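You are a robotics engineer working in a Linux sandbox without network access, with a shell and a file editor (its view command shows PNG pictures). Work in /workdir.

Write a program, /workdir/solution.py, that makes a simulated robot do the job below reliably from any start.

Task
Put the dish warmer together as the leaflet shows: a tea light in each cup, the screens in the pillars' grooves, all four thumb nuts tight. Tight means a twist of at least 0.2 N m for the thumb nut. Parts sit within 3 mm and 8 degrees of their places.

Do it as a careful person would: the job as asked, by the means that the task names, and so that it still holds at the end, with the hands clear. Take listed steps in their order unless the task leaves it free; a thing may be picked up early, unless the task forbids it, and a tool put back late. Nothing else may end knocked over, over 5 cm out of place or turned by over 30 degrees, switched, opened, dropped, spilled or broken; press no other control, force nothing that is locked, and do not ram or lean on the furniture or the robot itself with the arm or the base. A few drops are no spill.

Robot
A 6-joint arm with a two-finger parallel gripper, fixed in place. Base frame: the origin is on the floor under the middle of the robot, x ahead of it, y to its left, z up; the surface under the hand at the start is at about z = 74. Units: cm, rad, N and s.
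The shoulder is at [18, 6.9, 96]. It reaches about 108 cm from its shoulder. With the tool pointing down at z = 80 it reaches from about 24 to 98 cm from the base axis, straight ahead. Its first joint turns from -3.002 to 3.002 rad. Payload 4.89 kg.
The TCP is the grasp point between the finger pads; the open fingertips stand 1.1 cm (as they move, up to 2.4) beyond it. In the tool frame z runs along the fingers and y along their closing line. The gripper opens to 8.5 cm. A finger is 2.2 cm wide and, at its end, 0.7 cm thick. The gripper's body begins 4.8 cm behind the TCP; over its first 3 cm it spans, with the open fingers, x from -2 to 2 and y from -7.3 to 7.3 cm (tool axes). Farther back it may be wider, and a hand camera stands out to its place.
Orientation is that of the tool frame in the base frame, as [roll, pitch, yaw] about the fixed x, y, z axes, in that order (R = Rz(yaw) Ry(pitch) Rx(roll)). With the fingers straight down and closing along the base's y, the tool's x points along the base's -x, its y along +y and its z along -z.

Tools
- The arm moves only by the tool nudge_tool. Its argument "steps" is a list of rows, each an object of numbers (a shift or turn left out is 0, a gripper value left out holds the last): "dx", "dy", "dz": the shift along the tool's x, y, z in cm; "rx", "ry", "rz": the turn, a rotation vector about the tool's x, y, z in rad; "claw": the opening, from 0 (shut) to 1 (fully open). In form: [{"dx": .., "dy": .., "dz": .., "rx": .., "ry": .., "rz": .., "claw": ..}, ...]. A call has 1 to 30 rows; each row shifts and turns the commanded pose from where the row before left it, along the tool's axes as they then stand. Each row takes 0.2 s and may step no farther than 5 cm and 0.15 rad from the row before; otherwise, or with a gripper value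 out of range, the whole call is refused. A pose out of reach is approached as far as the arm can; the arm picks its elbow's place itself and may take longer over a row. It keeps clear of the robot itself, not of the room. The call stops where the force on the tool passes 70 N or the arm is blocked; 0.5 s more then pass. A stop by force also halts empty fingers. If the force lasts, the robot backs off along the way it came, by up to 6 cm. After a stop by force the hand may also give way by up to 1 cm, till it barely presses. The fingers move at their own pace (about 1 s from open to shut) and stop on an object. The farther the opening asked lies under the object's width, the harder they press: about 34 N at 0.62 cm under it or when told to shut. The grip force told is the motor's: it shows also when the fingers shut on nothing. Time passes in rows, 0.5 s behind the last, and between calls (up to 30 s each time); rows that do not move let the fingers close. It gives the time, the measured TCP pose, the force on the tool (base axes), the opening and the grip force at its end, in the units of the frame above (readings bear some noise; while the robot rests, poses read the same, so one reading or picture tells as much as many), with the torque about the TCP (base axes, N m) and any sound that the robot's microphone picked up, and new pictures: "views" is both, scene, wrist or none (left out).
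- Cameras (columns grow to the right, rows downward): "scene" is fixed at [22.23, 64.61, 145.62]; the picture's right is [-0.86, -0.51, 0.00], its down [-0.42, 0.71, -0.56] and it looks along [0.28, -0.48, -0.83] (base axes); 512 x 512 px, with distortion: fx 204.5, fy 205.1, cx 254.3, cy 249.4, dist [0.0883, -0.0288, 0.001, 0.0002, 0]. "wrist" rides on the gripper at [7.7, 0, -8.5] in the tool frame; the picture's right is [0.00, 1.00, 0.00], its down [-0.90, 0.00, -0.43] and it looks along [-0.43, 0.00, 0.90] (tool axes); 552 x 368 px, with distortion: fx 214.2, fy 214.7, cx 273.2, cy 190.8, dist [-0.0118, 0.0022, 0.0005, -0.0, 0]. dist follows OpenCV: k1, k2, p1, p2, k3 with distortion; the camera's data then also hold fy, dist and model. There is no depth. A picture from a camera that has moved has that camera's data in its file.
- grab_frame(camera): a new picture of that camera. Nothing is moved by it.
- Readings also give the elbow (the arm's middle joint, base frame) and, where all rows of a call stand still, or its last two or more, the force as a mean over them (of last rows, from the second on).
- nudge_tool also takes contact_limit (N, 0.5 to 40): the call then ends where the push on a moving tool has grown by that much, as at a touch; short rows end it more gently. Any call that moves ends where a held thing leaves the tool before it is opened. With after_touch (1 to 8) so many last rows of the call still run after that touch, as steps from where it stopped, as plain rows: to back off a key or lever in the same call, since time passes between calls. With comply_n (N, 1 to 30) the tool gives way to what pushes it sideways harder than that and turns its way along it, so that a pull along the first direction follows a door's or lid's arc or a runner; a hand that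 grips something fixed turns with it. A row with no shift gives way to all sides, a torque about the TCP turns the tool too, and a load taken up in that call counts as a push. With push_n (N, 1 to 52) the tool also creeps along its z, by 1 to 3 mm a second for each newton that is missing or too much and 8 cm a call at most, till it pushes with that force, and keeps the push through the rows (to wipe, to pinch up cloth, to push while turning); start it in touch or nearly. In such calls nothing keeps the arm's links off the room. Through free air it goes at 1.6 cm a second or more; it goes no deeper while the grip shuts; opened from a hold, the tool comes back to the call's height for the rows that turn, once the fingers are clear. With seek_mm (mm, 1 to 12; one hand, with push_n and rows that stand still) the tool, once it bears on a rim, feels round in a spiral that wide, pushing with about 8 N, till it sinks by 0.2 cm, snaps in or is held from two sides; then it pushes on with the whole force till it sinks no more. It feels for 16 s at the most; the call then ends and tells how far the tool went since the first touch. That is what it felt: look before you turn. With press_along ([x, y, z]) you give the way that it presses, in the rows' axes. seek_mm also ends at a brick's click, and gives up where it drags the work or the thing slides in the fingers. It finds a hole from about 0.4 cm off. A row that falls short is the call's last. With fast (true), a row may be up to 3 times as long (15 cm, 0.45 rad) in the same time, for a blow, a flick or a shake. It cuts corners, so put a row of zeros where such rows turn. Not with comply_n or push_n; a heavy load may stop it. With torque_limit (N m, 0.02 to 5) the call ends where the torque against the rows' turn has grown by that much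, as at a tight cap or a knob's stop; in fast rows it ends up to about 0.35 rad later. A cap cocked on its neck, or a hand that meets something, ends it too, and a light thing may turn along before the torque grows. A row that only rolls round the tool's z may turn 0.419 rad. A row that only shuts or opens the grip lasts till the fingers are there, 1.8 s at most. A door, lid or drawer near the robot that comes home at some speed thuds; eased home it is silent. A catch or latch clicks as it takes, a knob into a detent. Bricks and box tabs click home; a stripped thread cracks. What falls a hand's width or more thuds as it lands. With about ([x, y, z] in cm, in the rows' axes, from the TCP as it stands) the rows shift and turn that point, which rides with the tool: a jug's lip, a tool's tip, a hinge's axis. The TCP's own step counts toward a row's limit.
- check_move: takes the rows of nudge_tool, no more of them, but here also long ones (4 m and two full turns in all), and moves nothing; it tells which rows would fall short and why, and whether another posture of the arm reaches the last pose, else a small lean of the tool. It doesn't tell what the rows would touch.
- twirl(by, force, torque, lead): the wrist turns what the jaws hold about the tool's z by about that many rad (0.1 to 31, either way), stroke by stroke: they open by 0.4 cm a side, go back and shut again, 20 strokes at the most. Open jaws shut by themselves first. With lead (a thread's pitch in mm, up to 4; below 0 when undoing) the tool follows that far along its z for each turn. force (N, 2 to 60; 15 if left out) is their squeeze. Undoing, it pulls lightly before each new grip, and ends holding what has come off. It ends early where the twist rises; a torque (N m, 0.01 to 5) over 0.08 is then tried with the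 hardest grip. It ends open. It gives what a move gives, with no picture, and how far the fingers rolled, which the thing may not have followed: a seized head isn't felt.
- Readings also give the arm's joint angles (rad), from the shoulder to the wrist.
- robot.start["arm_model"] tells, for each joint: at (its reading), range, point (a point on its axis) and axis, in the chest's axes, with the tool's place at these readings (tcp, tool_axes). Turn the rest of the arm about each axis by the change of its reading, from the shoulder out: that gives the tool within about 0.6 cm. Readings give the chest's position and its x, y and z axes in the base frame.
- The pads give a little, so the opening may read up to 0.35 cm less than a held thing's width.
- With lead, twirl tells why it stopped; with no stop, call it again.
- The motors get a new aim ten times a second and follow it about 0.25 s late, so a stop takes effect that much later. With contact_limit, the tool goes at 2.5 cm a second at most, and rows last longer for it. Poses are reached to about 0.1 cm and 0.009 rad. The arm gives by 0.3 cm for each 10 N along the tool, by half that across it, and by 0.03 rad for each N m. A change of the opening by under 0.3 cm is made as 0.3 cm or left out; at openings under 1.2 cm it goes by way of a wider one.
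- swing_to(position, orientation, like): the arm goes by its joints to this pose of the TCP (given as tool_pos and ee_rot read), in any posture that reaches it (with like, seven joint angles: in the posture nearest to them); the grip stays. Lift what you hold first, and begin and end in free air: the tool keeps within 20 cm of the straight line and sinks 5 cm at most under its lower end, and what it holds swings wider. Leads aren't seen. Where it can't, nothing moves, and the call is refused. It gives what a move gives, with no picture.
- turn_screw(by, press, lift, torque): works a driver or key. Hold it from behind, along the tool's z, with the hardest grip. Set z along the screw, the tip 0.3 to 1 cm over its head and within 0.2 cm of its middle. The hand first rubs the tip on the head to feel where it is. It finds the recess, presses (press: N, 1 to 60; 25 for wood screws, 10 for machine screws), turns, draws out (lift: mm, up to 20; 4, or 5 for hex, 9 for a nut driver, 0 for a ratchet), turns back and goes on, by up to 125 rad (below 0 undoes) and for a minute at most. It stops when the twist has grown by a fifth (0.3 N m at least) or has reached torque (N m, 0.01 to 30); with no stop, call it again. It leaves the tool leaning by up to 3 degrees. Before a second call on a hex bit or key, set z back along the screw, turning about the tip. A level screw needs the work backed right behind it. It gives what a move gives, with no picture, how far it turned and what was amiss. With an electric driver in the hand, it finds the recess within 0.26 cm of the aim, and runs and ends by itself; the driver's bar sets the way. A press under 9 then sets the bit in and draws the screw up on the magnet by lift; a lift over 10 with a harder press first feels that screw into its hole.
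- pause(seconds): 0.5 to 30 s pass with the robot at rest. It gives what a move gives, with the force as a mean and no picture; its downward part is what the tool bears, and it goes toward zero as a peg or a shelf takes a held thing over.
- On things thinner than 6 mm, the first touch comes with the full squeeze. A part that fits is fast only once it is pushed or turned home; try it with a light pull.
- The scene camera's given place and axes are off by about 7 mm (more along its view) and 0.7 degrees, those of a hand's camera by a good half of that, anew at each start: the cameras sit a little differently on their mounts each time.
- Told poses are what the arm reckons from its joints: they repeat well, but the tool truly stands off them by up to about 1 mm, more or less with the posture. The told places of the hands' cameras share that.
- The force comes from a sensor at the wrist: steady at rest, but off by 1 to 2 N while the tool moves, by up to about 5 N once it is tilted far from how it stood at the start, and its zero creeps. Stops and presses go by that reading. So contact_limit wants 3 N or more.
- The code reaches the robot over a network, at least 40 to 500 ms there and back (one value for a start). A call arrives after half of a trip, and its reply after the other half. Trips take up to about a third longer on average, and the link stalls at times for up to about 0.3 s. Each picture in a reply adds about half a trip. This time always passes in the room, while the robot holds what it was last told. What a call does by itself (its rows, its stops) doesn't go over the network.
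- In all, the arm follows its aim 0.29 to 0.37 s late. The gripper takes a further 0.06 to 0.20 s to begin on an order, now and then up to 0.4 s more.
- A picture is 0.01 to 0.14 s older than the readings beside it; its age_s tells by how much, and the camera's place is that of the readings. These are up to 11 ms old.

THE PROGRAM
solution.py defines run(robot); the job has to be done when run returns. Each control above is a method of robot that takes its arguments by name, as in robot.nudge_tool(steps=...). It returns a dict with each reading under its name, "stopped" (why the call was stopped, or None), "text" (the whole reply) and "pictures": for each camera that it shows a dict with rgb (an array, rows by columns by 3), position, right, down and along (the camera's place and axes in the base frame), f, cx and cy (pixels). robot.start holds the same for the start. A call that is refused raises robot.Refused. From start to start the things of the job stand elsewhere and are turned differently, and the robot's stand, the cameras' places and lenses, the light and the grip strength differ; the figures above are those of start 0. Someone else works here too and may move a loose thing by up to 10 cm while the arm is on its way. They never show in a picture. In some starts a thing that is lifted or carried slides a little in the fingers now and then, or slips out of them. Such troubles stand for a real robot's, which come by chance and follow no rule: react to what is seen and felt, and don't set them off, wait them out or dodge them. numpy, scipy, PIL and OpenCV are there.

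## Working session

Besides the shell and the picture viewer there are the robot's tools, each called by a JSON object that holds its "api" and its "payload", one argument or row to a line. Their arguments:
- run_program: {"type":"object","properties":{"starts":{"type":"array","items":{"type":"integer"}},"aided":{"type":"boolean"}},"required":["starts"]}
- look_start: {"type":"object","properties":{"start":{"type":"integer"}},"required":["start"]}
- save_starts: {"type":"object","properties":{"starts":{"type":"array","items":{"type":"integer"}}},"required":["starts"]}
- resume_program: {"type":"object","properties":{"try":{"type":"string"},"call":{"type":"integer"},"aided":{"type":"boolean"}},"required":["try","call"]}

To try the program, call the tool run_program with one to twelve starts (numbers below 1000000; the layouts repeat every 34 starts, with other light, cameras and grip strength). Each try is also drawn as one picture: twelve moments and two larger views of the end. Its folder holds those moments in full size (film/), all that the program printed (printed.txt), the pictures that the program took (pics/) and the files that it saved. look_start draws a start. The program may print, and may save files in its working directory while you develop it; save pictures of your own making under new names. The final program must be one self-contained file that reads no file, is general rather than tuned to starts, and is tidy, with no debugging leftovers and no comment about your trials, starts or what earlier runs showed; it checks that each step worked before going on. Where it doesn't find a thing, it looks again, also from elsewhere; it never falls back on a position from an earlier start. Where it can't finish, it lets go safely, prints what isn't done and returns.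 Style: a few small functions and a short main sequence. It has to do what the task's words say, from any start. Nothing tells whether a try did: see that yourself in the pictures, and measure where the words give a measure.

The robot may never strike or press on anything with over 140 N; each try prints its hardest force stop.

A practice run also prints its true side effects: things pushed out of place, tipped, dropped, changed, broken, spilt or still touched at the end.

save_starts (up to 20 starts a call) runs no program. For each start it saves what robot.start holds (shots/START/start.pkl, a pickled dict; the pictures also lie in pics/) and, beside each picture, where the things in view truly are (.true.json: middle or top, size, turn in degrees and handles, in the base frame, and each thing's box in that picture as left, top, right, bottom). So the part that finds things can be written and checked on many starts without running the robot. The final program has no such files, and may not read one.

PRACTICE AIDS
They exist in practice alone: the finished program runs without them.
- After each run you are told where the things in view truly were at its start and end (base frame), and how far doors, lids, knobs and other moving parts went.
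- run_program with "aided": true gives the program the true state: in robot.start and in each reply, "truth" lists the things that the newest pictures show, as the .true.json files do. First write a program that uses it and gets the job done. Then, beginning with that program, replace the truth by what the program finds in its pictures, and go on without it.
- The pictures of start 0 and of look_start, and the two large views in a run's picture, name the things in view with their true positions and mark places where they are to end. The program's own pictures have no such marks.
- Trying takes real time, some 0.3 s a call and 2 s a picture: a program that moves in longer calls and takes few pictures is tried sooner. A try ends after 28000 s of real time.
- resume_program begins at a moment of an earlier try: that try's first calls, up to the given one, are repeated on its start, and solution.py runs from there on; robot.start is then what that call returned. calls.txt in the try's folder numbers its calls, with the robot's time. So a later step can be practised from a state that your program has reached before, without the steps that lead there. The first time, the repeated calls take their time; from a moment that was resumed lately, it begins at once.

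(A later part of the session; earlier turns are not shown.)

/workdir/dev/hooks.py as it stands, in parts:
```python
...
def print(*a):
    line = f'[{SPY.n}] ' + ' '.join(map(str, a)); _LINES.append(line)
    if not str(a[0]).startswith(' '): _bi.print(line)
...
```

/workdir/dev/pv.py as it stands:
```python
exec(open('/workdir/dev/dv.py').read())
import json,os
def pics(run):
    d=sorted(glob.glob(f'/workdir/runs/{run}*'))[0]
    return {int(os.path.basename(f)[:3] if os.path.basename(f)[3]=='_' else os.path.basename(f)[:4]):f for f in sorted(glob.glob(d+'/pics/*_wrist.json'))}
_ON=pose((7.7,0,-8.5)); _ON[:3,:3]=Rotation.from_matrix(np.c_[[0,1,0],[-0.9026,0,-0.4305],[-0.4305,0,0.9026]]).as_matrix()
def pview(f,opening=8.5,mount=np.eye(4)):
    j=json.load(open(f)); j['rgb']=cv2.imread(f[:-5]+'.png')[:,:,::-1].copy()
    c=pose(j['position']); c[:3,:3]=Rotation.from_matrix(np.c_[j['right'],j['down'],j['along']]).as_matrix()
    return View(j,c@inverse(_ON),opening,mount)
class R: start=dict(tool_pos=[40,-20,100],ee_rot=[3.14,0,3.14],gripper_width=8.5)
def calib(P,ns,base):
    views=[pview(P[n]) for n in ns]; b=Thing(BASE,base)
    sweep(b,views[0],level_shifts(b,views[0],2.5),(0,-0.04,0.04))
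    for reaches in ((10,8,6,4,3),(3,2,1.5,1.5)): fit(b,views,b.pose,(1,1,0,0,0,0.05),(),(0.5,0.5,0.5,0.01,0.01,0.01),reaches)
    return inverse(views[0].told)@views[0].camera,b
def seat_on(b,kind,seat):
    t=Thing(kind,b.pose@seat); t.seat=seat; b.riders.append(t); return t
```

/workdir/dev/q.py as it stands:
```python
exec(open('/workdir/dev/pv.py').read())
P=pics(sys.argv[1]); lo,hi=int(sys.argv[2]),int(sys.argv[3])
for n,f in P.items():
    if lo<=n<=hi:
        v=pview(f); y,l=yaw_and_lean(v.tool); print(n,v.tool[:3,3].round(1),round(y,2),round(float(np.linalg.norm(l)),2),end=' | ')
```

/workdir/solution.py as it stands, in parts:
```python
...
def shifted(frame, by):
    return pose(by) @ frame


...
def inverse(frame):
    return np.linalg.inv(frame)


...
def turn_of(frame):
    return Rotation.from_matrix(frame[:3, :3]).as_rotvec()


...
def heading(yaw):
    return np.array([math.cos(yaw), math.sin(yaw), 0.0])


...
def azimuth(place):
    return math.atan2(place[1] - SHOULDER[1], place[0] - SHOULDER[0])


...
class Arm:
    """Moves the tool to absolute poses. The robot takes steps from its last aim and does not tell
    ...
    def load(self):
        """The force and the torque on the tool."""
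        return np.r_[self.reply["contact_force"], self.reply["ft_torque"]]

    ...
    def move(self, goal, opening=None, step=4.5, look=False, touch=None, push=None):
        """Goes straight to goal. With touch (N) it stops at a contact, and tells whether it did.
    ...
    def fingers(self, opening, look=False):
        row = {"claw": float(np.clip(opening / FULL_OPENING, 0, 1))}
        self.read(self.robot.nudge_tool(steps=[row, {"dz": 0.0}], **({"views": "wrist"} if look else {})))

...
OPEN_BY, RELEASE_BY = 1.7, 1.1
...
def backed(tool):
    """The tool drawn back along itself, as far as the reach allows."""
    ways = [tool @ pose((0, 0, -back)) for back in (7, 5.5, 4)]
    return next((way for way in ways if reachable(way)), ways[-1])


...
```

View /workdir/dev/out/a.jpg

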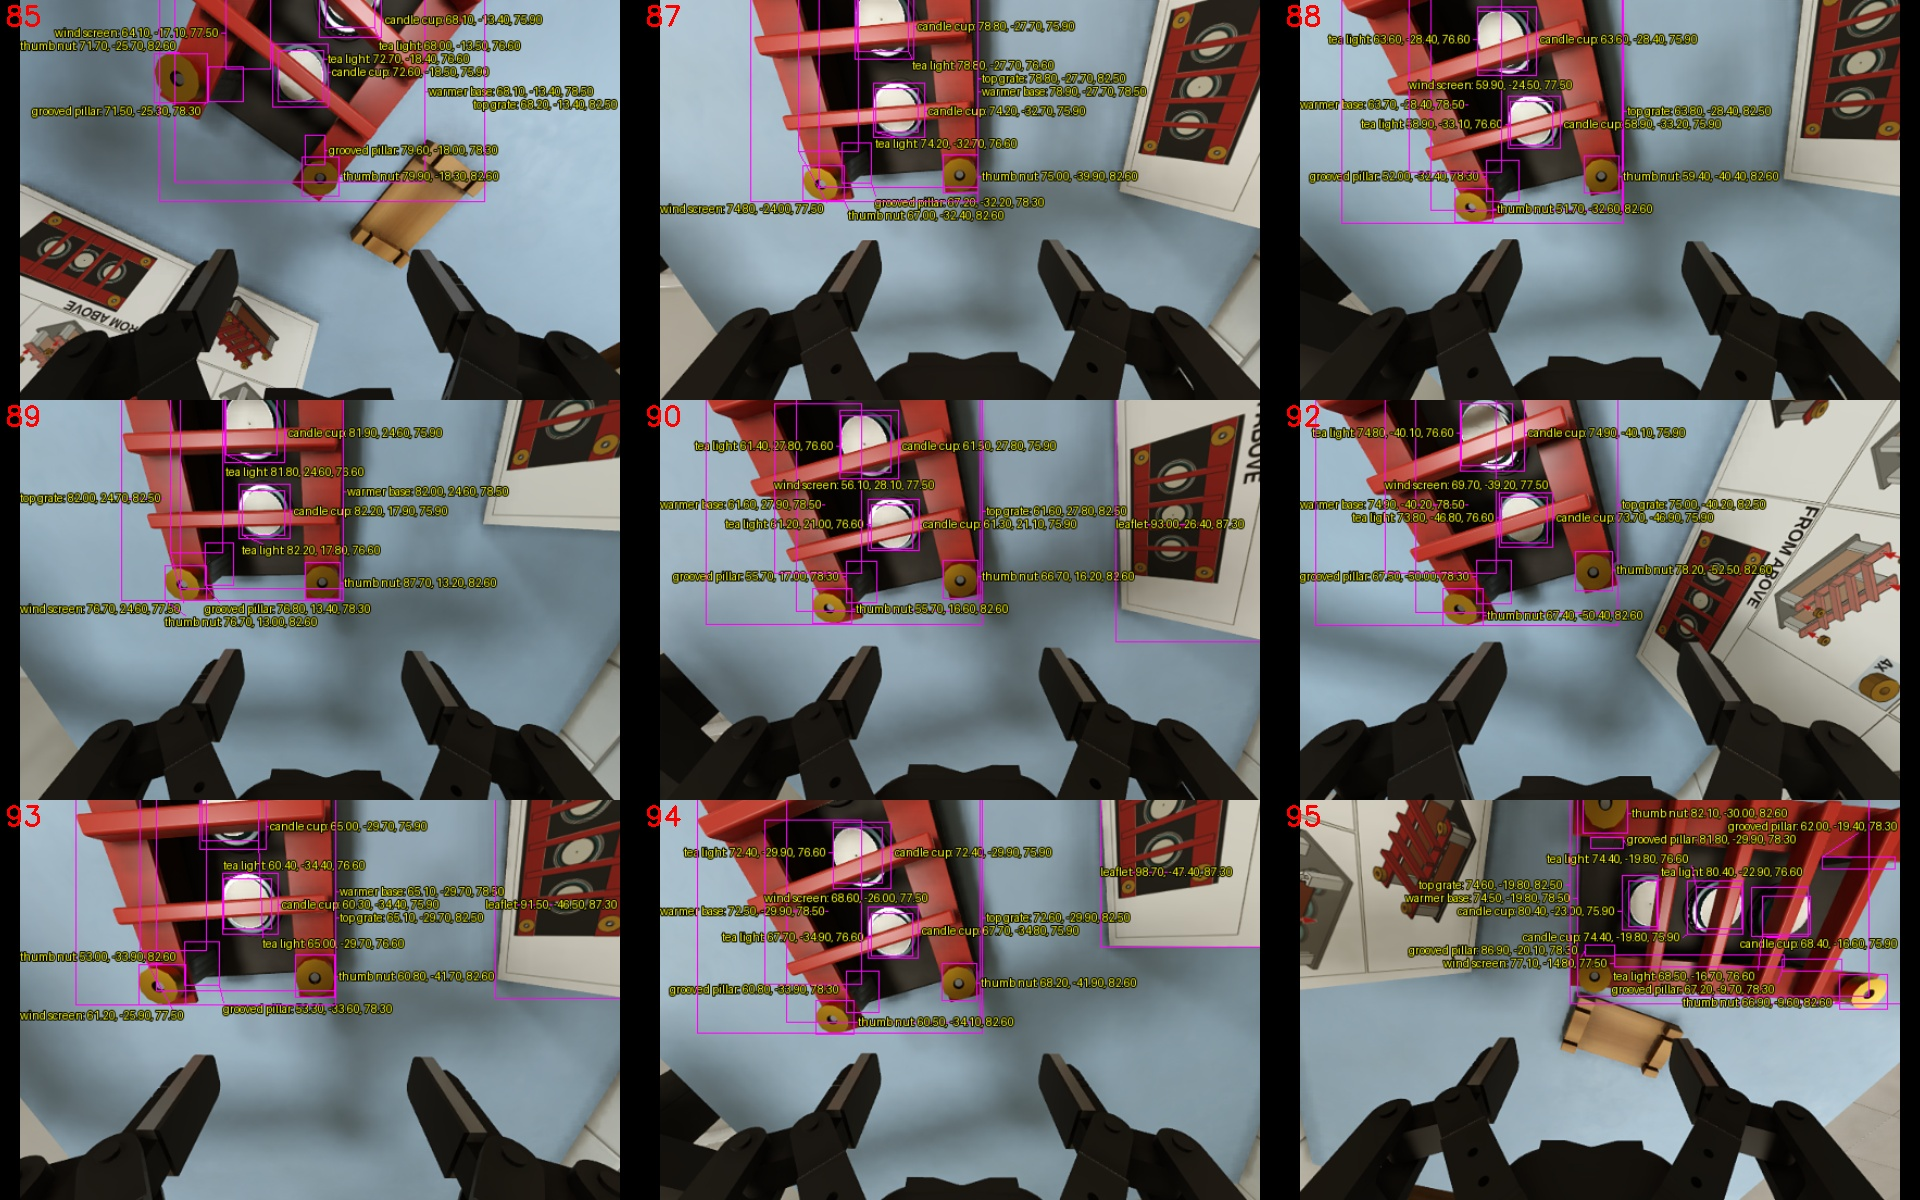

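```bash
cd /workdir; cat dev/mont.py; head -5 runs/054_start86/calls.txt | cut -c1-250; sed -n '118,150p' runs/054_start86/calls.txt | cut -c1-170; python dev/q.py 054_start86 110 175; for s in 90 93 94 95; do ls runs/054_start$s/pics/*_wrist.png | tail -32 | xargs -n1 basename | cut -c1-3 | tr '\n' ' '; echo; grep twirl runs/054_start$s/calls.txt | cut -c1-150; done
```

```text
import sys,pickle,cv2,numpy as np
# mont.py out cols scale files...
out,cols,sc=sys.argv[1],int(sys.argv[2]),float(sys.argv[3])
ims=[]
for f in sys.argv[4:]:
    if f.endswith('.pkl'):
        o=pickle.load(open(f,'rb'))
        o=o[1] if isinstance(o,tuple) else o
        im=(list(o['pictures'].values())[0]['rgb'] if 'pictures' in o else o['rgb'])[:,:,::-1].copy()
    else: im=cv2.imread(f)
    im=cv2.resize(im,None,fx=sc,fy=sc,interpolation=cv2.INTER_CUBIC if sc>1 else cv2.INTER_AREA)
    cv2.putText(im,f.split('/')[-1][:-4],(5,18),0,0.6,(0,0,255),2); ims.append(im)
h=max(i.shape[0] for i in ims); w=max(i.shape[1] for i in ims)
ims=[cv2.copyMakeBorder(i,0,h-i.shape[0],0,w-i.shape[1],0) for i in ims]
while len(ims)%cols: ims.append(np.zeros_like(ims[0]))
cv2.imwrite(out,np.vstack([np.hstack(ims[r:r+cols]) for r in range(0,len(ims),cols)]),[1,93])
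1 4.9 s nudge_tool
2 9.6 s nudge_tool
3 14.7 s nudge_tool
4 19.6 s nudge_tool
5 24.3 s nudge_tool
118 275.7 s nudge_tool
119 276.9 s nudge_tool
120 280.5 s nudge_tool
121 282.2 s nudge_tool
122 284.0 s nudge_tool
123 285.3 s nudge_tool
124 287.5 s nudge_tool
125 289.0 s nudge_tool
126 290.2 s nudge_tool
127 293.8 s nudge_tool
128 295.6 s nudge_tool
129 297.3 s nudge_tool
130 299.2 s nudge_tool
131 301.2 s nudge_tool
132 302.7 s nudge_tool
133 303.9 s nudge_tool
134 307.5 s nudge_tool
135 309.7 s nudge_tool
136 311.2 s nudge_tool
137 313.1 s nudge_tool
138 315.1 s nudge_tool
139 316.6 s nudge_tool
140 317.8 s nudge_tool
141 321.3 s nudge_tool
142 323.5 s nudge_tool
143 324.8 s nudge_tool
144 326.8 s nudge_tool
145 328.7 s nudge_tool
146 330.9 s nudge_tool
147 332.1 s nudge_tool
148 335.6 s nudge_tool
149 337.8 s nudge_tool
150 339.1 s nudge_tool
113 [ 82.5 -28.8  92.1] -0.43 0.0 | 114 [ 79.8 -27.4  82.2] -0.43 0.0 | 120 [ 79.8 -27.5  86.1] -0.43 0.0 | 121 [ 79.5 -29.5  88. ] -1.73 0.0 | 123 [ 62.9 -54.   84. ] -1.57 0.0 | 127 [ 63. -54.  77.] -1.57 0.0 | 130 [ 82.6 -26.4  92.1] 0.35 0.0 | 131 [ 86.2 -25.1  82.2] 0.35 0.0 | 137 [ 86.2 -25.1  86.2] 0.35 0.0 | 138 [ 87.4 -26.8  88.1] -0.95 0.0 | 139 [ 79.9 -27.5  85. ] 0.35 0.0 | 143 [ 79.9 -27.5  78.1] 0.35 0.0 | 146 [ 78.9 -27.3  85.6] 0.35 0.03 | 147 [ 79.5 -27.3  85. ] 0.35 0.0 | 150 [ 79.7 -27.3  78.1] 0.34 0.0 | 154 [ 78.9 -27.1  85.6] 0.35 0.03 | 155 [ 79.5 -27.3  85.2] 0.35 0.0 | 158 [ 79.6 -27.3  78.1] 0.35 0.0 | 162 [ 77.6 -26.6  85.1] 0.35 0.0 | 163 [ 78.7 -26.8  85. ] 0.34 0.0 | 166 [ 78.7 -26.8  78.1] 0.34 0.0 | 170 [ 77.2 -26.3  85.1] 0.34 0.0 | 171 [ 78.3 -26.6  85. ] 0.34 0.0 | 174 [ 78.3 -26.7  78. ] 0.34 0.0 | 309 310 326 327 329 332 335 336 356 357 359 362 366 367 377 378 380 383 387 388 398 399 401 404 405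 409 410 413 416 417 427 428 
303 756.8 s twirl
304 822.4 s twirl
305 848.4 s twirl
321 943.7 s twirl
322 1007.5 s twirl
323 1042.1 s twirl
339 1138.3 s twirl
340 1203.3 s twirl
341 1240.8 s twirl
365 1355.7 s twirl
366 1420.2 s twirl
367 1457.2 s twirl
300 301 304 307 310 311 318 319 322 325 328 329 339 340 342 345 349 350 360 361 363 366 369 371 381 382 384 387 390 391 402 403 
286 792.5 s twirl
287 857.0 s twirl
288 882.3 s twirl
304 982.8 s twirl
305 1047.7 s twirl
306 1073.8 s twirl
322 1174.3 s twirl
323 1239.2 s twirl
324 1276.8 s twirl
340 1376.1 s twirl
341 1440.3 s twirl
342 1477.3 s twirl
425 428 432 435 438 441 443 444 445 447 450 454 458 459 469 470 472 473 476 477 480 483 484 487 488 491 492 495 498 499 509 510 
292 702.3 s twirl
293 763.9 s twirl
294 821.7 s twirl
323 947.1 s twirl
324 1010.1 s twirl
325 1044.2 s twirl
408 1323.7 s twirl
409 1386.7 s twirl
410 1422.5 s twirl
446 1564.6 s twirl
447 1626.9 s twirl
448 1662.5 s twirl
305 308 309 313 316 317 324 325 327 331 334 335 345 348 350 353 356 357 367 369 371 374 378 379 389 390 392 395 398 399 410 411 
292 721.0 s twirl
293 785.9 s twirl
294 824.8 s twirl
311 930.6 s twirl
312 994.2 s twirl
313 1019.9 s twirl
330 1123.7 s twirl
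331 1187.6 s twirl
332 1223.9 s twirl
348 1322.2 s twirl
349 1386.2 s twirl
350 1421.5 s twirl
```

```bash
cd /workdir; python dev/q.py 054_start86 170 260; P=runs/054_start86/pics; python dev/mont.py dev/out/a.jpg 3 1 $P/143_wrist.png $P/146_wrist.png $P/174_wrist.png $P/178_wrist.png $P/182_wrist.png $P/186_wrist.png; python dev/mont.py dev/out/b.jpg 4 0.8 runs/054_start90/pics/{367,388,409,410}_wrist.png runs/054_start93/pics/{340,361,382,403}_wrist.png runs/054_start94/pics/{345,380,470,510}_wrist.png runs/054_start95/pics/{348,368,390,411}_wrist.png 2>&1 | tail -1; for s in 90 93 94 95; do ls runs/054_start$s/pics/*_wrist.png | tail -60 | xargs -n1 basename | cut -c1-3 | tr '\n' ' '; echo; done; cat dev/t_drag2.py
```

```text
170 [ 77.2 -26.3  85.1] 0.34 0.0 | 171 [ 78.3 -26.6  85. ] 0.34 0.0 | 174 [ 78.3 -26.7  78. ] 0.34 0.0 | 177 [ 77.3 -26.3  85.1] 0.34 0.0 | 178 [ 78.2 -26.6  85.1] 0.34 0.0 | 182 [ 78.3 -26.7  78.1] 0.34 0.0 | 185 [ 77.3 -26.3  85.1] 0.34 0.0 | 186 [ 78.3 -26.6  85.1] 0.34 0.0 | 190 [ 78.3 -26.7  78. ] 0.34 0.0 | 193 [ 77.3 -26.3  85.1] 0.34 0.0 | 194 [ 78.3 -26.6  85.1] 0.34 0.0 | 197 [ 78.3 -26.7  78.1] 0.34 0.0 | 201 [ 77.3 -26.3  85.1] 0.34 0.0 | 202 [ 78.3 -26.7  85.1] 0.34 0.0 | 205 [ 78.3 -26.7  78.1] 0.34 0.0 | 208 [ 77.3 -26.3  85.1] 0.34 0.0 | 209 [ 78.2 -26.7  85.1] 0.34 0.0 | 213 [ 78.3 -26.6  78.1] 0.34 0.0 | 216 [ 77.3 -26.3  85.1] 0.33 0.0 | 217 [ 78.3 -26.6  85. ] 0.33 0.0 | 220 [ 78.3 -26.6  78.1] 0.34 0.0 | 223 [ 77.3 -26.3  85.1] 0.34 0.0 | 225 [ 78.3 -26.7  85. ] 0.34 0.01 | 228 [ 78.3 -26.6  78.1] 0.34 0.0 | 231 [ 77.3 -26.3  85.1] 0.33 0.0 | 232 [ 78.3 -26.6  85. ] 0.33 0.0 | 235 [ 78.3 -26.6  78.1] 0.33 0.0 | 239 [ 77.3 -26.3  85.1] 0.34 0.0 | 240 [ 78.3 -26.7  85.1] 0.34 0.0 | 243 [ 78.3 -26.6  78.1] 0.34 0.0 | 246 [ 77.3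 -26.3  85.1] 0.34 0.0 | 247 [ 78.4 -26.7  85.1] 0.34 0.0 | 251 [ 78.4 -26.6  78.1] 0.34 0.0 | 254 [ 77.3 -26.3  85.1] 0.34 0.0 | 255 [ 78.2 -26.7  85.1] 0.34 0.0 | 258 [ 78.3 -26.7  78. ] 0.34 0.01 | 
244 245 246 247 248 249 250 252 254 257 260 261 268 274 275 277 280 284 285 289 295 296 297 299 300 301 303 306 309 310 326 327 329 332 335 336 356 357 359 362 366 367 377 378 380 383 387 388 398 399 401 404 405 409 410 413 416 417 427 428 
208 211 212 219 220 221 222 226 229 230 236 237 240 243 246 247 254 260 261 263 266 270 271 275 296 297 298 299 300 301 304 307 310 311 318 319 322 325 328 329 339 340 342 345 349 350 360 361 363 366 369 371 381 382 384 387 390 391 402 403 
353 356 357 358 360 364 367 368 378 379 381 384 388 391 394 397 399 400 401 403 406 410 413 416 419 421 422 423 425 428 432 435 438 441 443 444 445 447 450 454 458 459 469 470 472 473 476 477 480 483 484 487 488 491 492 495 498 499 509 510 
198 200 203 207 208 214 215 216 220 223 224 245 259 266 273 274 276 279 282 284 288 294 295 296 298 299 300 302 305 308 309 313 316 317 324 325 327 331 334 335 345 348 350 353 356 357 367 369 371 374 378 379 389 390 392 395 398 399 410 411 
exec(open('/workdir/dev/t_drag.py').read().split('for k in sorted(runs):')[0])
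import json
b=bench_at('044_start62',233); bare0=b.bare.copy(); rack0=b.of(RACK)[0].pose.copy(); leaf0=b.of(LEAFLET)[0].pose.copy()
b.things=[t for t in b.things if t.kind is not NUT]
for k in range(34):
    T=json.load(open(f'/workdir/shots/{k}/pics/000_scene.true.json')); T=T if isinstance(T,list) else T['things']
    get=lambda n:[x for x in T if x['name']==n]
    if len(get('wind screen'))<2 or not get('top grate') or not get('warmer base'): print(k,'incomplete'); continue
    P=lambda x:upright(*x['centre'][:2],TABLE,math.radians(x['yaw']))
    s=get('wind screen'); rack=upright(*np.mean([x['centre'][:2] for x in s],0),TABLE,math.radians(s[0]['yaw']))
    M=rack@inverse(upright(*rack0[:2,3],TABLE,wrap(yaw_of(rack0),math.pi)))
    src=carry(inverse(M),GROUND); b.bare=sample(bare0,src[...,:2]-GROUND[0,0,:2])
    b.of(RACK)[0].pose=rack; b.of(LEAFLET)[0].pose=M@leaf0; b.base.pose=P(get('warmer base')[0])
    while farthest_rod(b.base.pose)>89.3: b.base.pose=shifted(b.base.pose,-heading(azimuth(b.base.middle)))
    g=b.of(GRATE)[0]; p0=g.pose=P(get('top grate')[0])
    print(k,g.middle[:2].round(),sim(b,g),flush=True)
    for i in range(N):
        a=rng.uniform(0,6.28); g.pose=shifted(p0@pose(turn=rng.uniform(-.3,.3)*UP),rng.uniform(3,10)*heading(a))
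        if g.gap(b.cloud(g)).min()<1: continue
        d=math.dist(g.middle[:2],SHOULDER[:2]); t=time.time(); ok,log=sim(b,g)
        if not ok: print('    fail',round(d),log[:5],round(time.time()-t),flush=True)
```

View /workdir/dev/out/a.jpg

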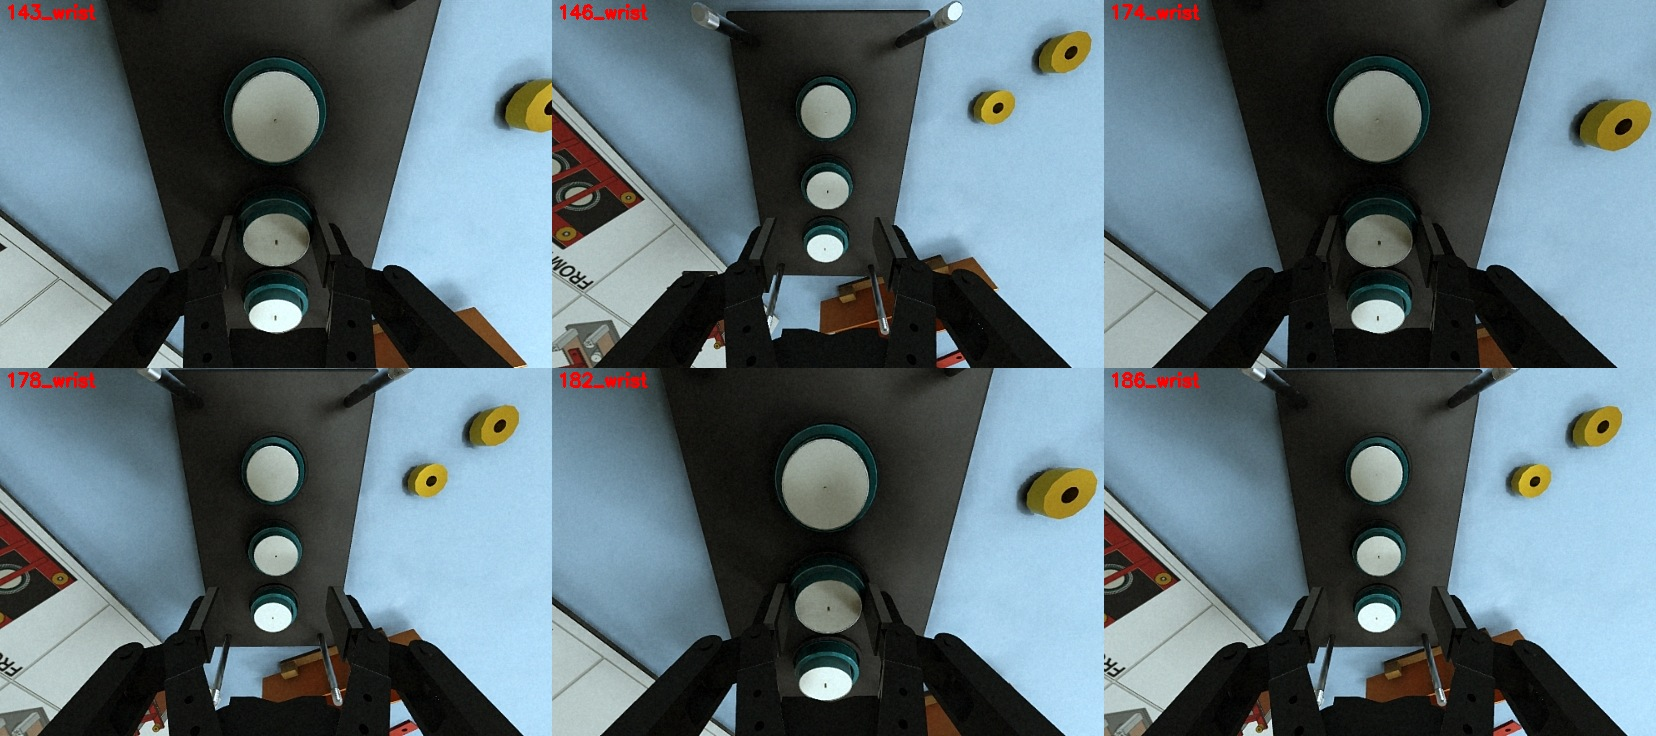

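```bash
cd /workdir; python dev/mont.py dev/out/b.jpg 4 0.8 runs/054_start90/pics/{367,388,410,428}_wrist.png runs/054_start93/pics/{340,361,382,403}_wrist.png runs/054_start94/pics/{379,470,499,510}_wrist.png runs/054_start95/pics/{348,369,390,411}_wrist.png; sed -n '138,175p' runs/054_start86/calls.txt | tr '\n' ';'; cat dev/src/*.py > solution.py; cat >> solution.py <<'E'

def run(robot):
    arm = Arm(robot); start = arm.tool.copy(); way = -heading(azimuth(start[:3, 3]))
    print(arm.tool[:3, 3], arm.opening, arm.reply['grasp_force'], arm.load)
    for k in range(1, 11):
        arm.aim = shifted(start, 0.3 * (k - 1) * way)
        r = arm.move(shifted(start, 0.3 * k * way), step=1, touch=35)
        o = robot.grab_frame(camera='wrist'); b = [t for t in o.get('truth', []) if t['name'] == 'warmer base']
        c = sorted([t for t in o.get('truth', []) if t['name'] == 'candle cup'], key=lambda t: math.dist(t['centre'][:2], arm.tool[:2, 3]))[:1]
        print(k, r, (arm.tool[:3, 3] - start[:3, 3]).round(2), arm.opening, arm.load.round(1), [(t['centre'], t['tilt']) for t in b + c])
E
ls runs/054_start86/pics | sed -n '130,140p'
```

```text
138 315.1 s nudge_tool;139 316.6 s nudge_tool;140 317.8 s nudge_tool;141 321.3 s nudge_tool;142 323.5 s nudge_tool;143 324.8 s nudge_tool;144 326.8 s nudge_tool;145 328.7 s nudge_tool;146 330.9 s nudge_tool;147 332.1 s nudge_tool;148 335.6 s nudge_tool;149 337.8 s nudge_tool;150 339.1 s nudge_tool;151 341.1 s nudge_tool;152 343.0 s nudge_tool;153 344.5 s nudge_tool;154 345.7 s nudge_tool;155 349.3 s nudge_tool;156 351.7 s nudge_tool;157 352.9 s nudge_tool;158 354.9 s nudge_tool;159 356.9 s nudge_tool;160 358.4 s nudge_tool;161 359.6 s nudge_tool;162 363.1 s nudge_tool;163 365.3 s nudge_tool;164 366.6 s nudge_tool;165 368.4 s nudge_tool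;166 370.3 s nudge_tool;167 371.9 s nudge_tool;168 373.1 s nudge_tool;169 376.6 s nudge_tool;170 379.0 s nudge_tool;171 380.3 s nudge_tool;172 382.1 s nudge_tool;173 384.0 s nudge_tool;174 385.6 s nudge_tool;175 386.8 s nudge_tool;158_wrist.png
162_wrist.json
162_wrist.png
163_wrist.json
163_wrist.png
166_wrist.json
166_wrist.png
170_wrist.json
170_wrist.png
171_wrist.json
171_wrist.png
```

View /workdir/dev/out/b.jpg

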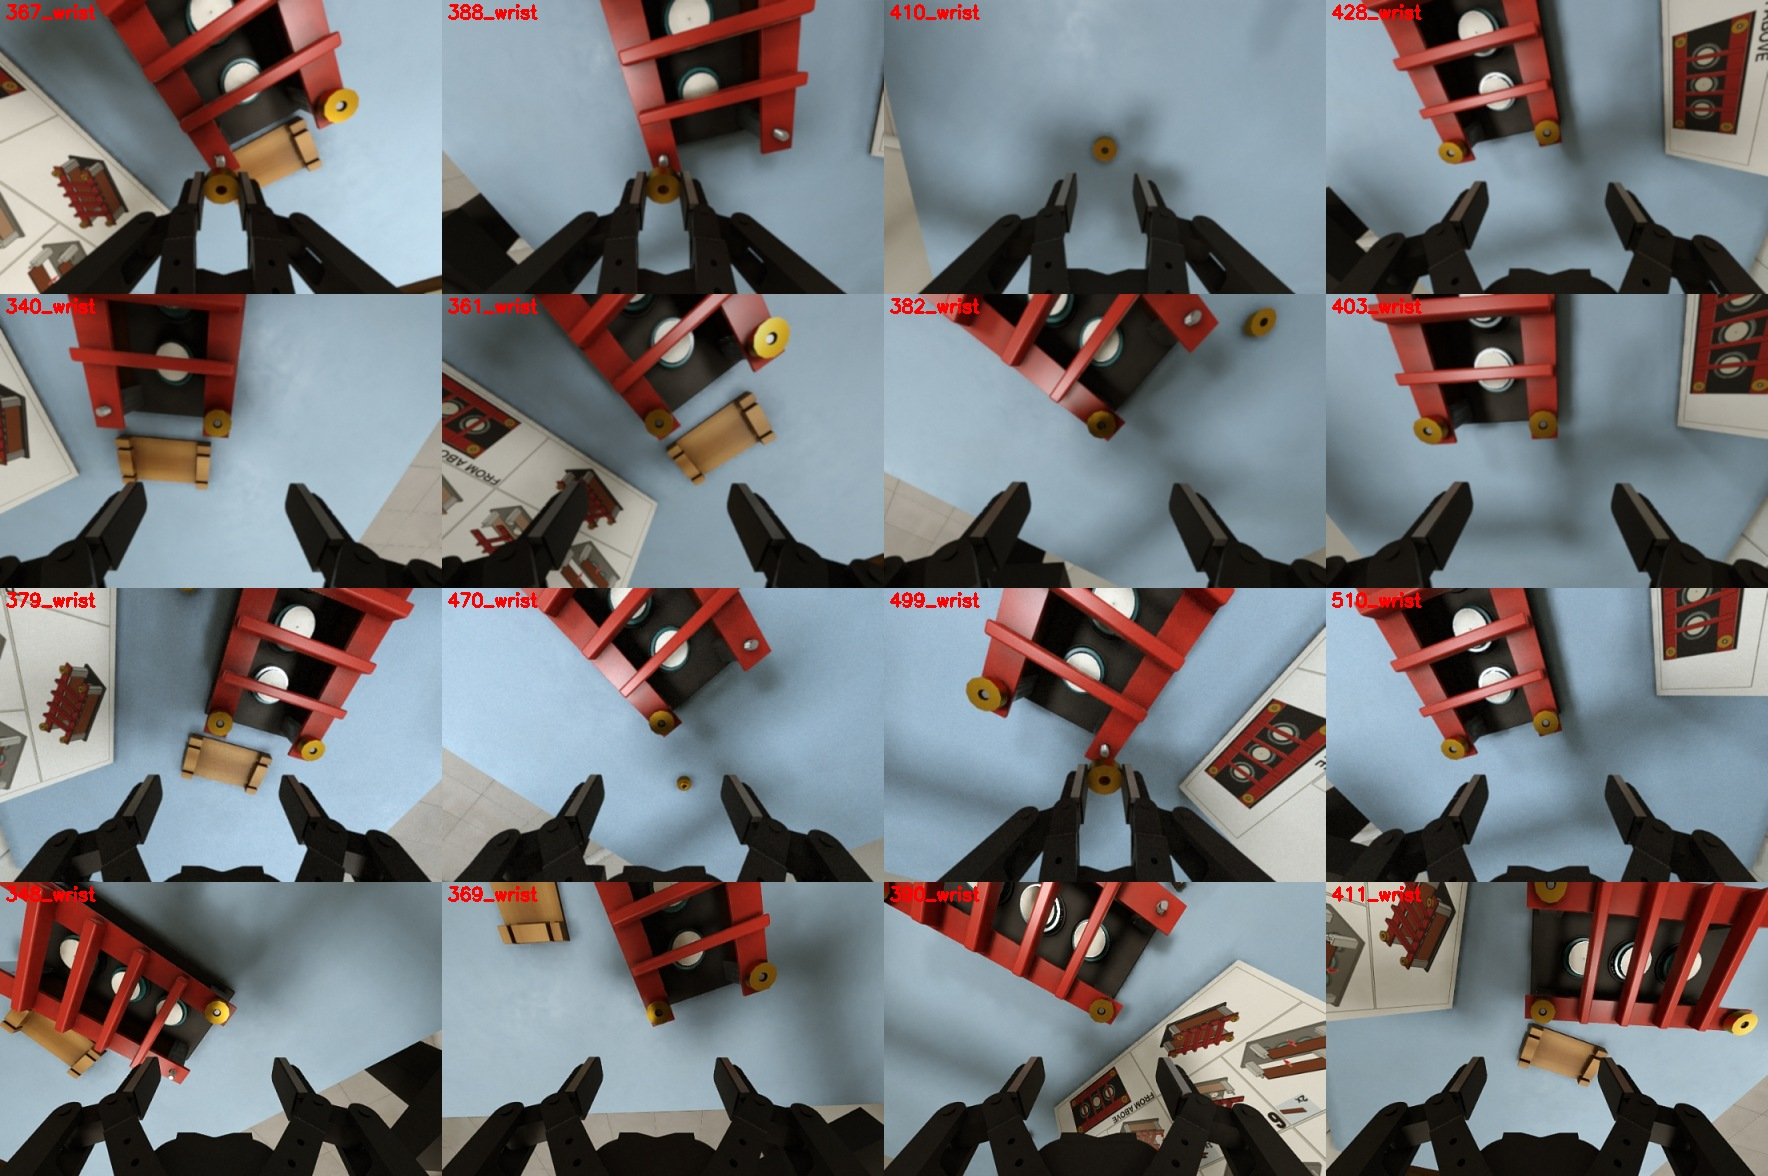

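{"api": "resume_program", "payload": {
  "try": "054_start86",
  "call": 170,
  "aided": true
}}

```text
start 86: the program ran to its end; ended at 391 s after 20 calls; force stops 0; side effects: dw cup2 is still touched; picture: runs/055_start86/film.png
truly, at the start (base frame, cm): warmer base middle [79.8, -27.5, 78.5], turned -160.0 degrees; candle cup middle [69.1, -45.5, 74.7], turned 154.0 degrees; tea light middle [62.9, -53.8, 74.9], turned 139.0 degrees; candle cup middle [34.4, -36.6, 74.7], turned -153.0 degrees; tea light middle [59.9, -39.9, 74.9], turned 35.0 degrees; candle cup middle [39.3, -47.3, 74.7], turned 79.0 degrees; tea light middle [46.6, -26.0, 74.9], turned -27.0 degrees; grooved pillar middle [62.4, -69.9, 77.1], turned -58.0 degrees; grooved pillar middle [56.8, -26.4, 77.1], turned 174.0 degrees; grooved pillar middle [49.3, -51.8, 77.1], turned -59.0 degrees; grooved pillar middle [46.8, -45.7, 77.1], turned 125.0 degrees; wind screen middle [94.0, -10.6, 76.9], turned -45.0 degrees; wind screen middle [90.5, -14.1, 76.9], turned -45.0 degrees; top grate middle [111.6, -3.9, 75.1], turned -24.0 degrees; thumb nut middle [68.2, -16.2, 74.7], turned 113.0 degrees; thumb nut middle [63.1, -13.7, 74.7], turned 28.0 degrees
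truly, at the end (base frame, cm): warmer base middle [77.2, -26.0, 78.5], turned -161.0 degrees; candle cup middle [83.7, -23.9, 75.9], turned -113.0 degrees; tea light middle [83.7, -24.0, 76.6], turned -116.0 degrees; candle cup middle [70.9, -28.3, 75.9], turned 76.0 degrees; tea light middle [76.4, -26.0, 77.4], turned 97.0 degrees; candle cup middle [76.8, -25.9, 76.9], turned 160.0 degrees; tea light middle [71.0, -28.3, 76.6], turned -115.0 degrees; grooved pillar middle [62.4, -69.9, 77.1], turned -58.0 degrees; grooved pillar middle [56.8, -26.4, 77.1], turned 174.0 degrees; grooved pillar middle [49.3, -51.8, 77.1], turned -59.0 degrees; grooved pillar middle [46.8, -45.7, 77.1], turned 125.0 degrees; wind screen middle [94.0, -10.6, 76.9], turned -45.0 degrees; wind screen middle [90.5, -14.1, 76.9], turned -45.0 degrees; top grate middle [111.6, -3.9, 75.1], turned -24.0 degrees; thumb nut middle [68.2, -16.2, 74.7], turned 113.0 degrees; thumb nut middle [63.1, -13.7, 74.7], turned 28.0 degrees
[ 78.27 -26.63  78.06] 4.72 21.6 [-0.1   0.   -0.1  -0.02 -0.02  0.01]
1 False [-0.12  0.07  0.06] 4.72 [ 7.7 -2.  -0.4  0.  -0.2  0. ] [([78.2, -26.6, 78.5], 0), ([78.1, -26.6, 76.0], 1)]
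2 False [-0.2   0.1   0.16] 4.72 [11.8 -2.7 -0.4 -0.1 -0.4  0. ] [([78.2, -26.6, 78.5], 0), ([78.1, -26.6, 76.1], 3)]
3 False [-0.32  0.11  0.34] 4.72 [16.2 -5.7  1.6 -0.2 -0.4  0. ] [([78.2, -26.6, 78.5], 0), ([78.1, -26.6, 76.3], 8)]
4 False [-0.51  0.08  0.52] 4.72 [19.3 -7.8  5.4 -0.2 -0.4  0.1] [([78.2, -26.6, 78.5], 0), ([78.0, -26.6, 76.5], 13)]
5 False [-0.82  0.17  0.61] 4.72 [18.3 -7.9  5.4 -0.2 -0.4  0. ] [([78.0, -26.5, 78.5], 0), ([77.7, -26.5, 76.6], 16)]
6 False [-1.04  0.25  0.65] 4.72 [18.1 -9.3  6.1 -0.2 -0.4  0. ] [([77.9, -26.4, 78.5], 0), ([77.6, -26.4, 76.6], 17)]
7 False [-1.31  0.3   0.63] 4.72 [ 19.6 -10.    6.9  -0.3  -0.4   0. ] [([77.7, -26.4, 78.5], 0), ([77.4, -26.3, 76.7], 19)]
8 False [-1.62  0.38  0.66] 4.72 [ 17.7 -10.1   8.   -0.2  -0.4  -0. ] [([77.5, -26.2, 78.5], 0), ([77.1, -26.2, 76.8], 21)]
9 False [-1.97  0.34  0.67] 4.72 [ 17.9 -13.3   7.3  -0.3  -0.4  -0.1] [([77.5, -26.2, 78.5], 0), ([77.1, -26.2, 76.9], 27)]
10 False [-2.31  0.55  0.63] 4.72 [ 17.1 -10.3   7.5  -0.2  -0.4  -0.1] [([77.2, -26.0, 78.5], 0), ([76.8, -25.9, 76.9], 28)]
```

```bash
cd /workdir; cat dev/src/*.py > solution.py; cat >> solution.py <<'E'

def run(robot):
    arm = Arm(robot); start = arm.tool.copy(); way = -heading(azimuth(start[:3, 3]))
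    def tell(k):
        o = robot.grab_frame(camera='wrist'); b = [t for t in o.get('truth', []) if t['name'] == 'warmer base']
        c = sorted([t for t in o.get('truth', []) if t['name'] == 'candle cup'], key=lambda t: math.dist(t['centre'][:2], arm.tool[:2, 3]))[:1]
        print(k, (arm.tool[:3, 3] - start[:3, 3]).round(2), turn_of(arm.tool @ inverse(start)).round(3), arm.opening, arm.load.round(1), [(t['centre'], t['tilt'], t['yaw']) for t in b + c], arm.reply['text'][:60])
    tell('start')
    arm.move(shifted(arm.aim, 0.05 * way), step=0.3, push=12); tell('pressed')
    arm.move(shifted(arm.aim, 3 * way), step=0.3, push=12); tell('pulled')
    arm.fingers(arm.opening + RELEASE_BY); tell('open')
    arm.move(backed(arm.aim), step=2); tell('back')
E
```

```text
(no output)
```

{"api": "resume_program", "payload": {
  "try": "054_start86",
  "call": 170,
  "aided": true
}}

```text
start 86: the program ran to its end; ended at 388 s after 9 calls; force stops 0; side effects: none; picture: runs/056_start86/film.png
truly, at the start (base frame, cm): warmer base middle [79.8, -27.5, 78.5], turned -160.0 degrees; candle cup middle [69.1, -45.5, 74.7], turned 154.0 degrees; tea light middle [62.9, -53.8, 74.9], turned 139.0 degrees; candle cup middle [34.4, -36.6, 74.7], turned -153.0 degrees; tea light middle [59.9, -39.9, 74.9], turned 35.0 degrees; candle cup middle [39.3, -47.3, 74.7], turned 79.0 degrees; tea light middle [46.6, -26.0, 74.9], turned -27.0 degrees; grooved pillar middle [62.4, -69.9, 77.1], turned -58.0 degrees; grooved pillar middle [56.8, -26.4, 77.1], turned 174.0 degrees; grooved pillar middle [49.3, -51.8, 77.1], turned -59.0 degrees; grooved pillar middle [46.8, -45.7, 77.1], turned 125.0 degrees; wind screen middle [94.0, -10.6, 76.9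], turned -45.0 degrees; wind screen middle [90.5, -14.1, 76.9], turned -45.0 degrees; top grate middle [111.6, -3.9, 75.1], turned -24.0 degrees; thumb nut middle [68.2, -16.2, 74.7], turned 113.0 degrees; thumb nut middle [63.1, -13.7, 74.7], turned 28.0 degrees
truly, at the end (base frame, cm): warmer base middle [76.7, -25.9, 78.5], turned -161.0 degrees; candle cup middle [83.2, -23.8, 75.9], turned -113.0 degrees; tea light middle [83.2, -23.9, 76.6], turned -116.0 degrees; candle cup middle [70.3, -28.1, 75.9], turned 76.0 degrees; tea light middle [76.7, -25.9, 76.6], turned 95.0 degrees; candle cup middle [76.6, -25.8, 75.9], turned 165.0 degrees; tea light middle [70.4, -28.2, 76.6], turned -115.0 degrees; grooved pillar middle [62.4, -69.9, 77.1], turned -58.0 degrees; grooved pillar middle [56.8, -26.4, 77.1], turned 174.0 degrees; grooved pillar middle [49.3, -51.8, 77.1], turned -59.0 degrees; grooved pillar middle [46.8, -45.7, 77.1], turned 125.0 degrees; wind screen middle [94.0, -10.6, 76.9], turned -45.0 degrees; wind screen middle [90.5, -14.1, 76.9], turned -45.0 degrees; top grate middle [111.6, -3.9, 75.1], turned -24.0 degrees; thumb nut middle [68.2, -16.2, 74.7], turned 113.0 degrees; thumb nut middle [63.1, -13.7, 74.7], turned 28.0 degrees
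start [0. 0. 0.] [-0. -0.  0.] 4.72 [-0.1  0.  -0.1 -0.  -0.   0. ] [([78.2, -26.6, 78.5], 0, -161.0), ([78.2, -26.7, 75.9], 0, 166.0)] clock: 379.0
tool_pos: [78.27, -26.63, 78.06]
ee_rot: [-3.14
pressed [ 0.    0.   -0.01] [-0.002 -0.002 -0.   ] 4.72 [0.  1.5 9.2 0.1 0.  0. ] [([78.2, -26.6, 78.5], 0, -161.0), ([78.2, -26.7, 75.9], 0, 166.0)] clock: 380.2
tool_pos: [78.27, -26.63, 78.05]
ee_rot: [-3.13
pulled [-2.21  0.71 -0.22] [-0.006 -0.022 -0.002] 4.72 [17.7 -6.9 14.6  0.1 -0.2 -0. ] [([76.7, -25.9, 78.5], 0, -161.0), ([76.6, -25.8, 76.0], 1, 164.0)] clock: 383.4
tool_pos: [76.06, -25.92, 77.84]
ee_rot: [-3.12
open [-2.19  0.7  -0.21] [-0.006 -0.022 -0.002] 5.84 [ 0.1 -0.4 -0.4  0.   0.   0. ] [([76.7, -25.9, 78.5], 0, -161.0), ([76.6, -25.8, 75.9], 0, 165.0)] clock: 385.8
tool_pos: [76.08, -25.93, 77.85]
ee_rot: [-3.12
back [-2.87  1.    5.92] [-0.002 -0.001 -0.002] 5.84 [-0.5 -0.1 -0.2  0.  -0.1  0. ] [([76.7, -25.9, 78.5], 0, -161.0), ([76.6, -25.8, 75.9], 0, 165.0)] clock: 387.5
tool_pos: [75.4, -25.63, 83.98]
ee_rot: [-3.138
```

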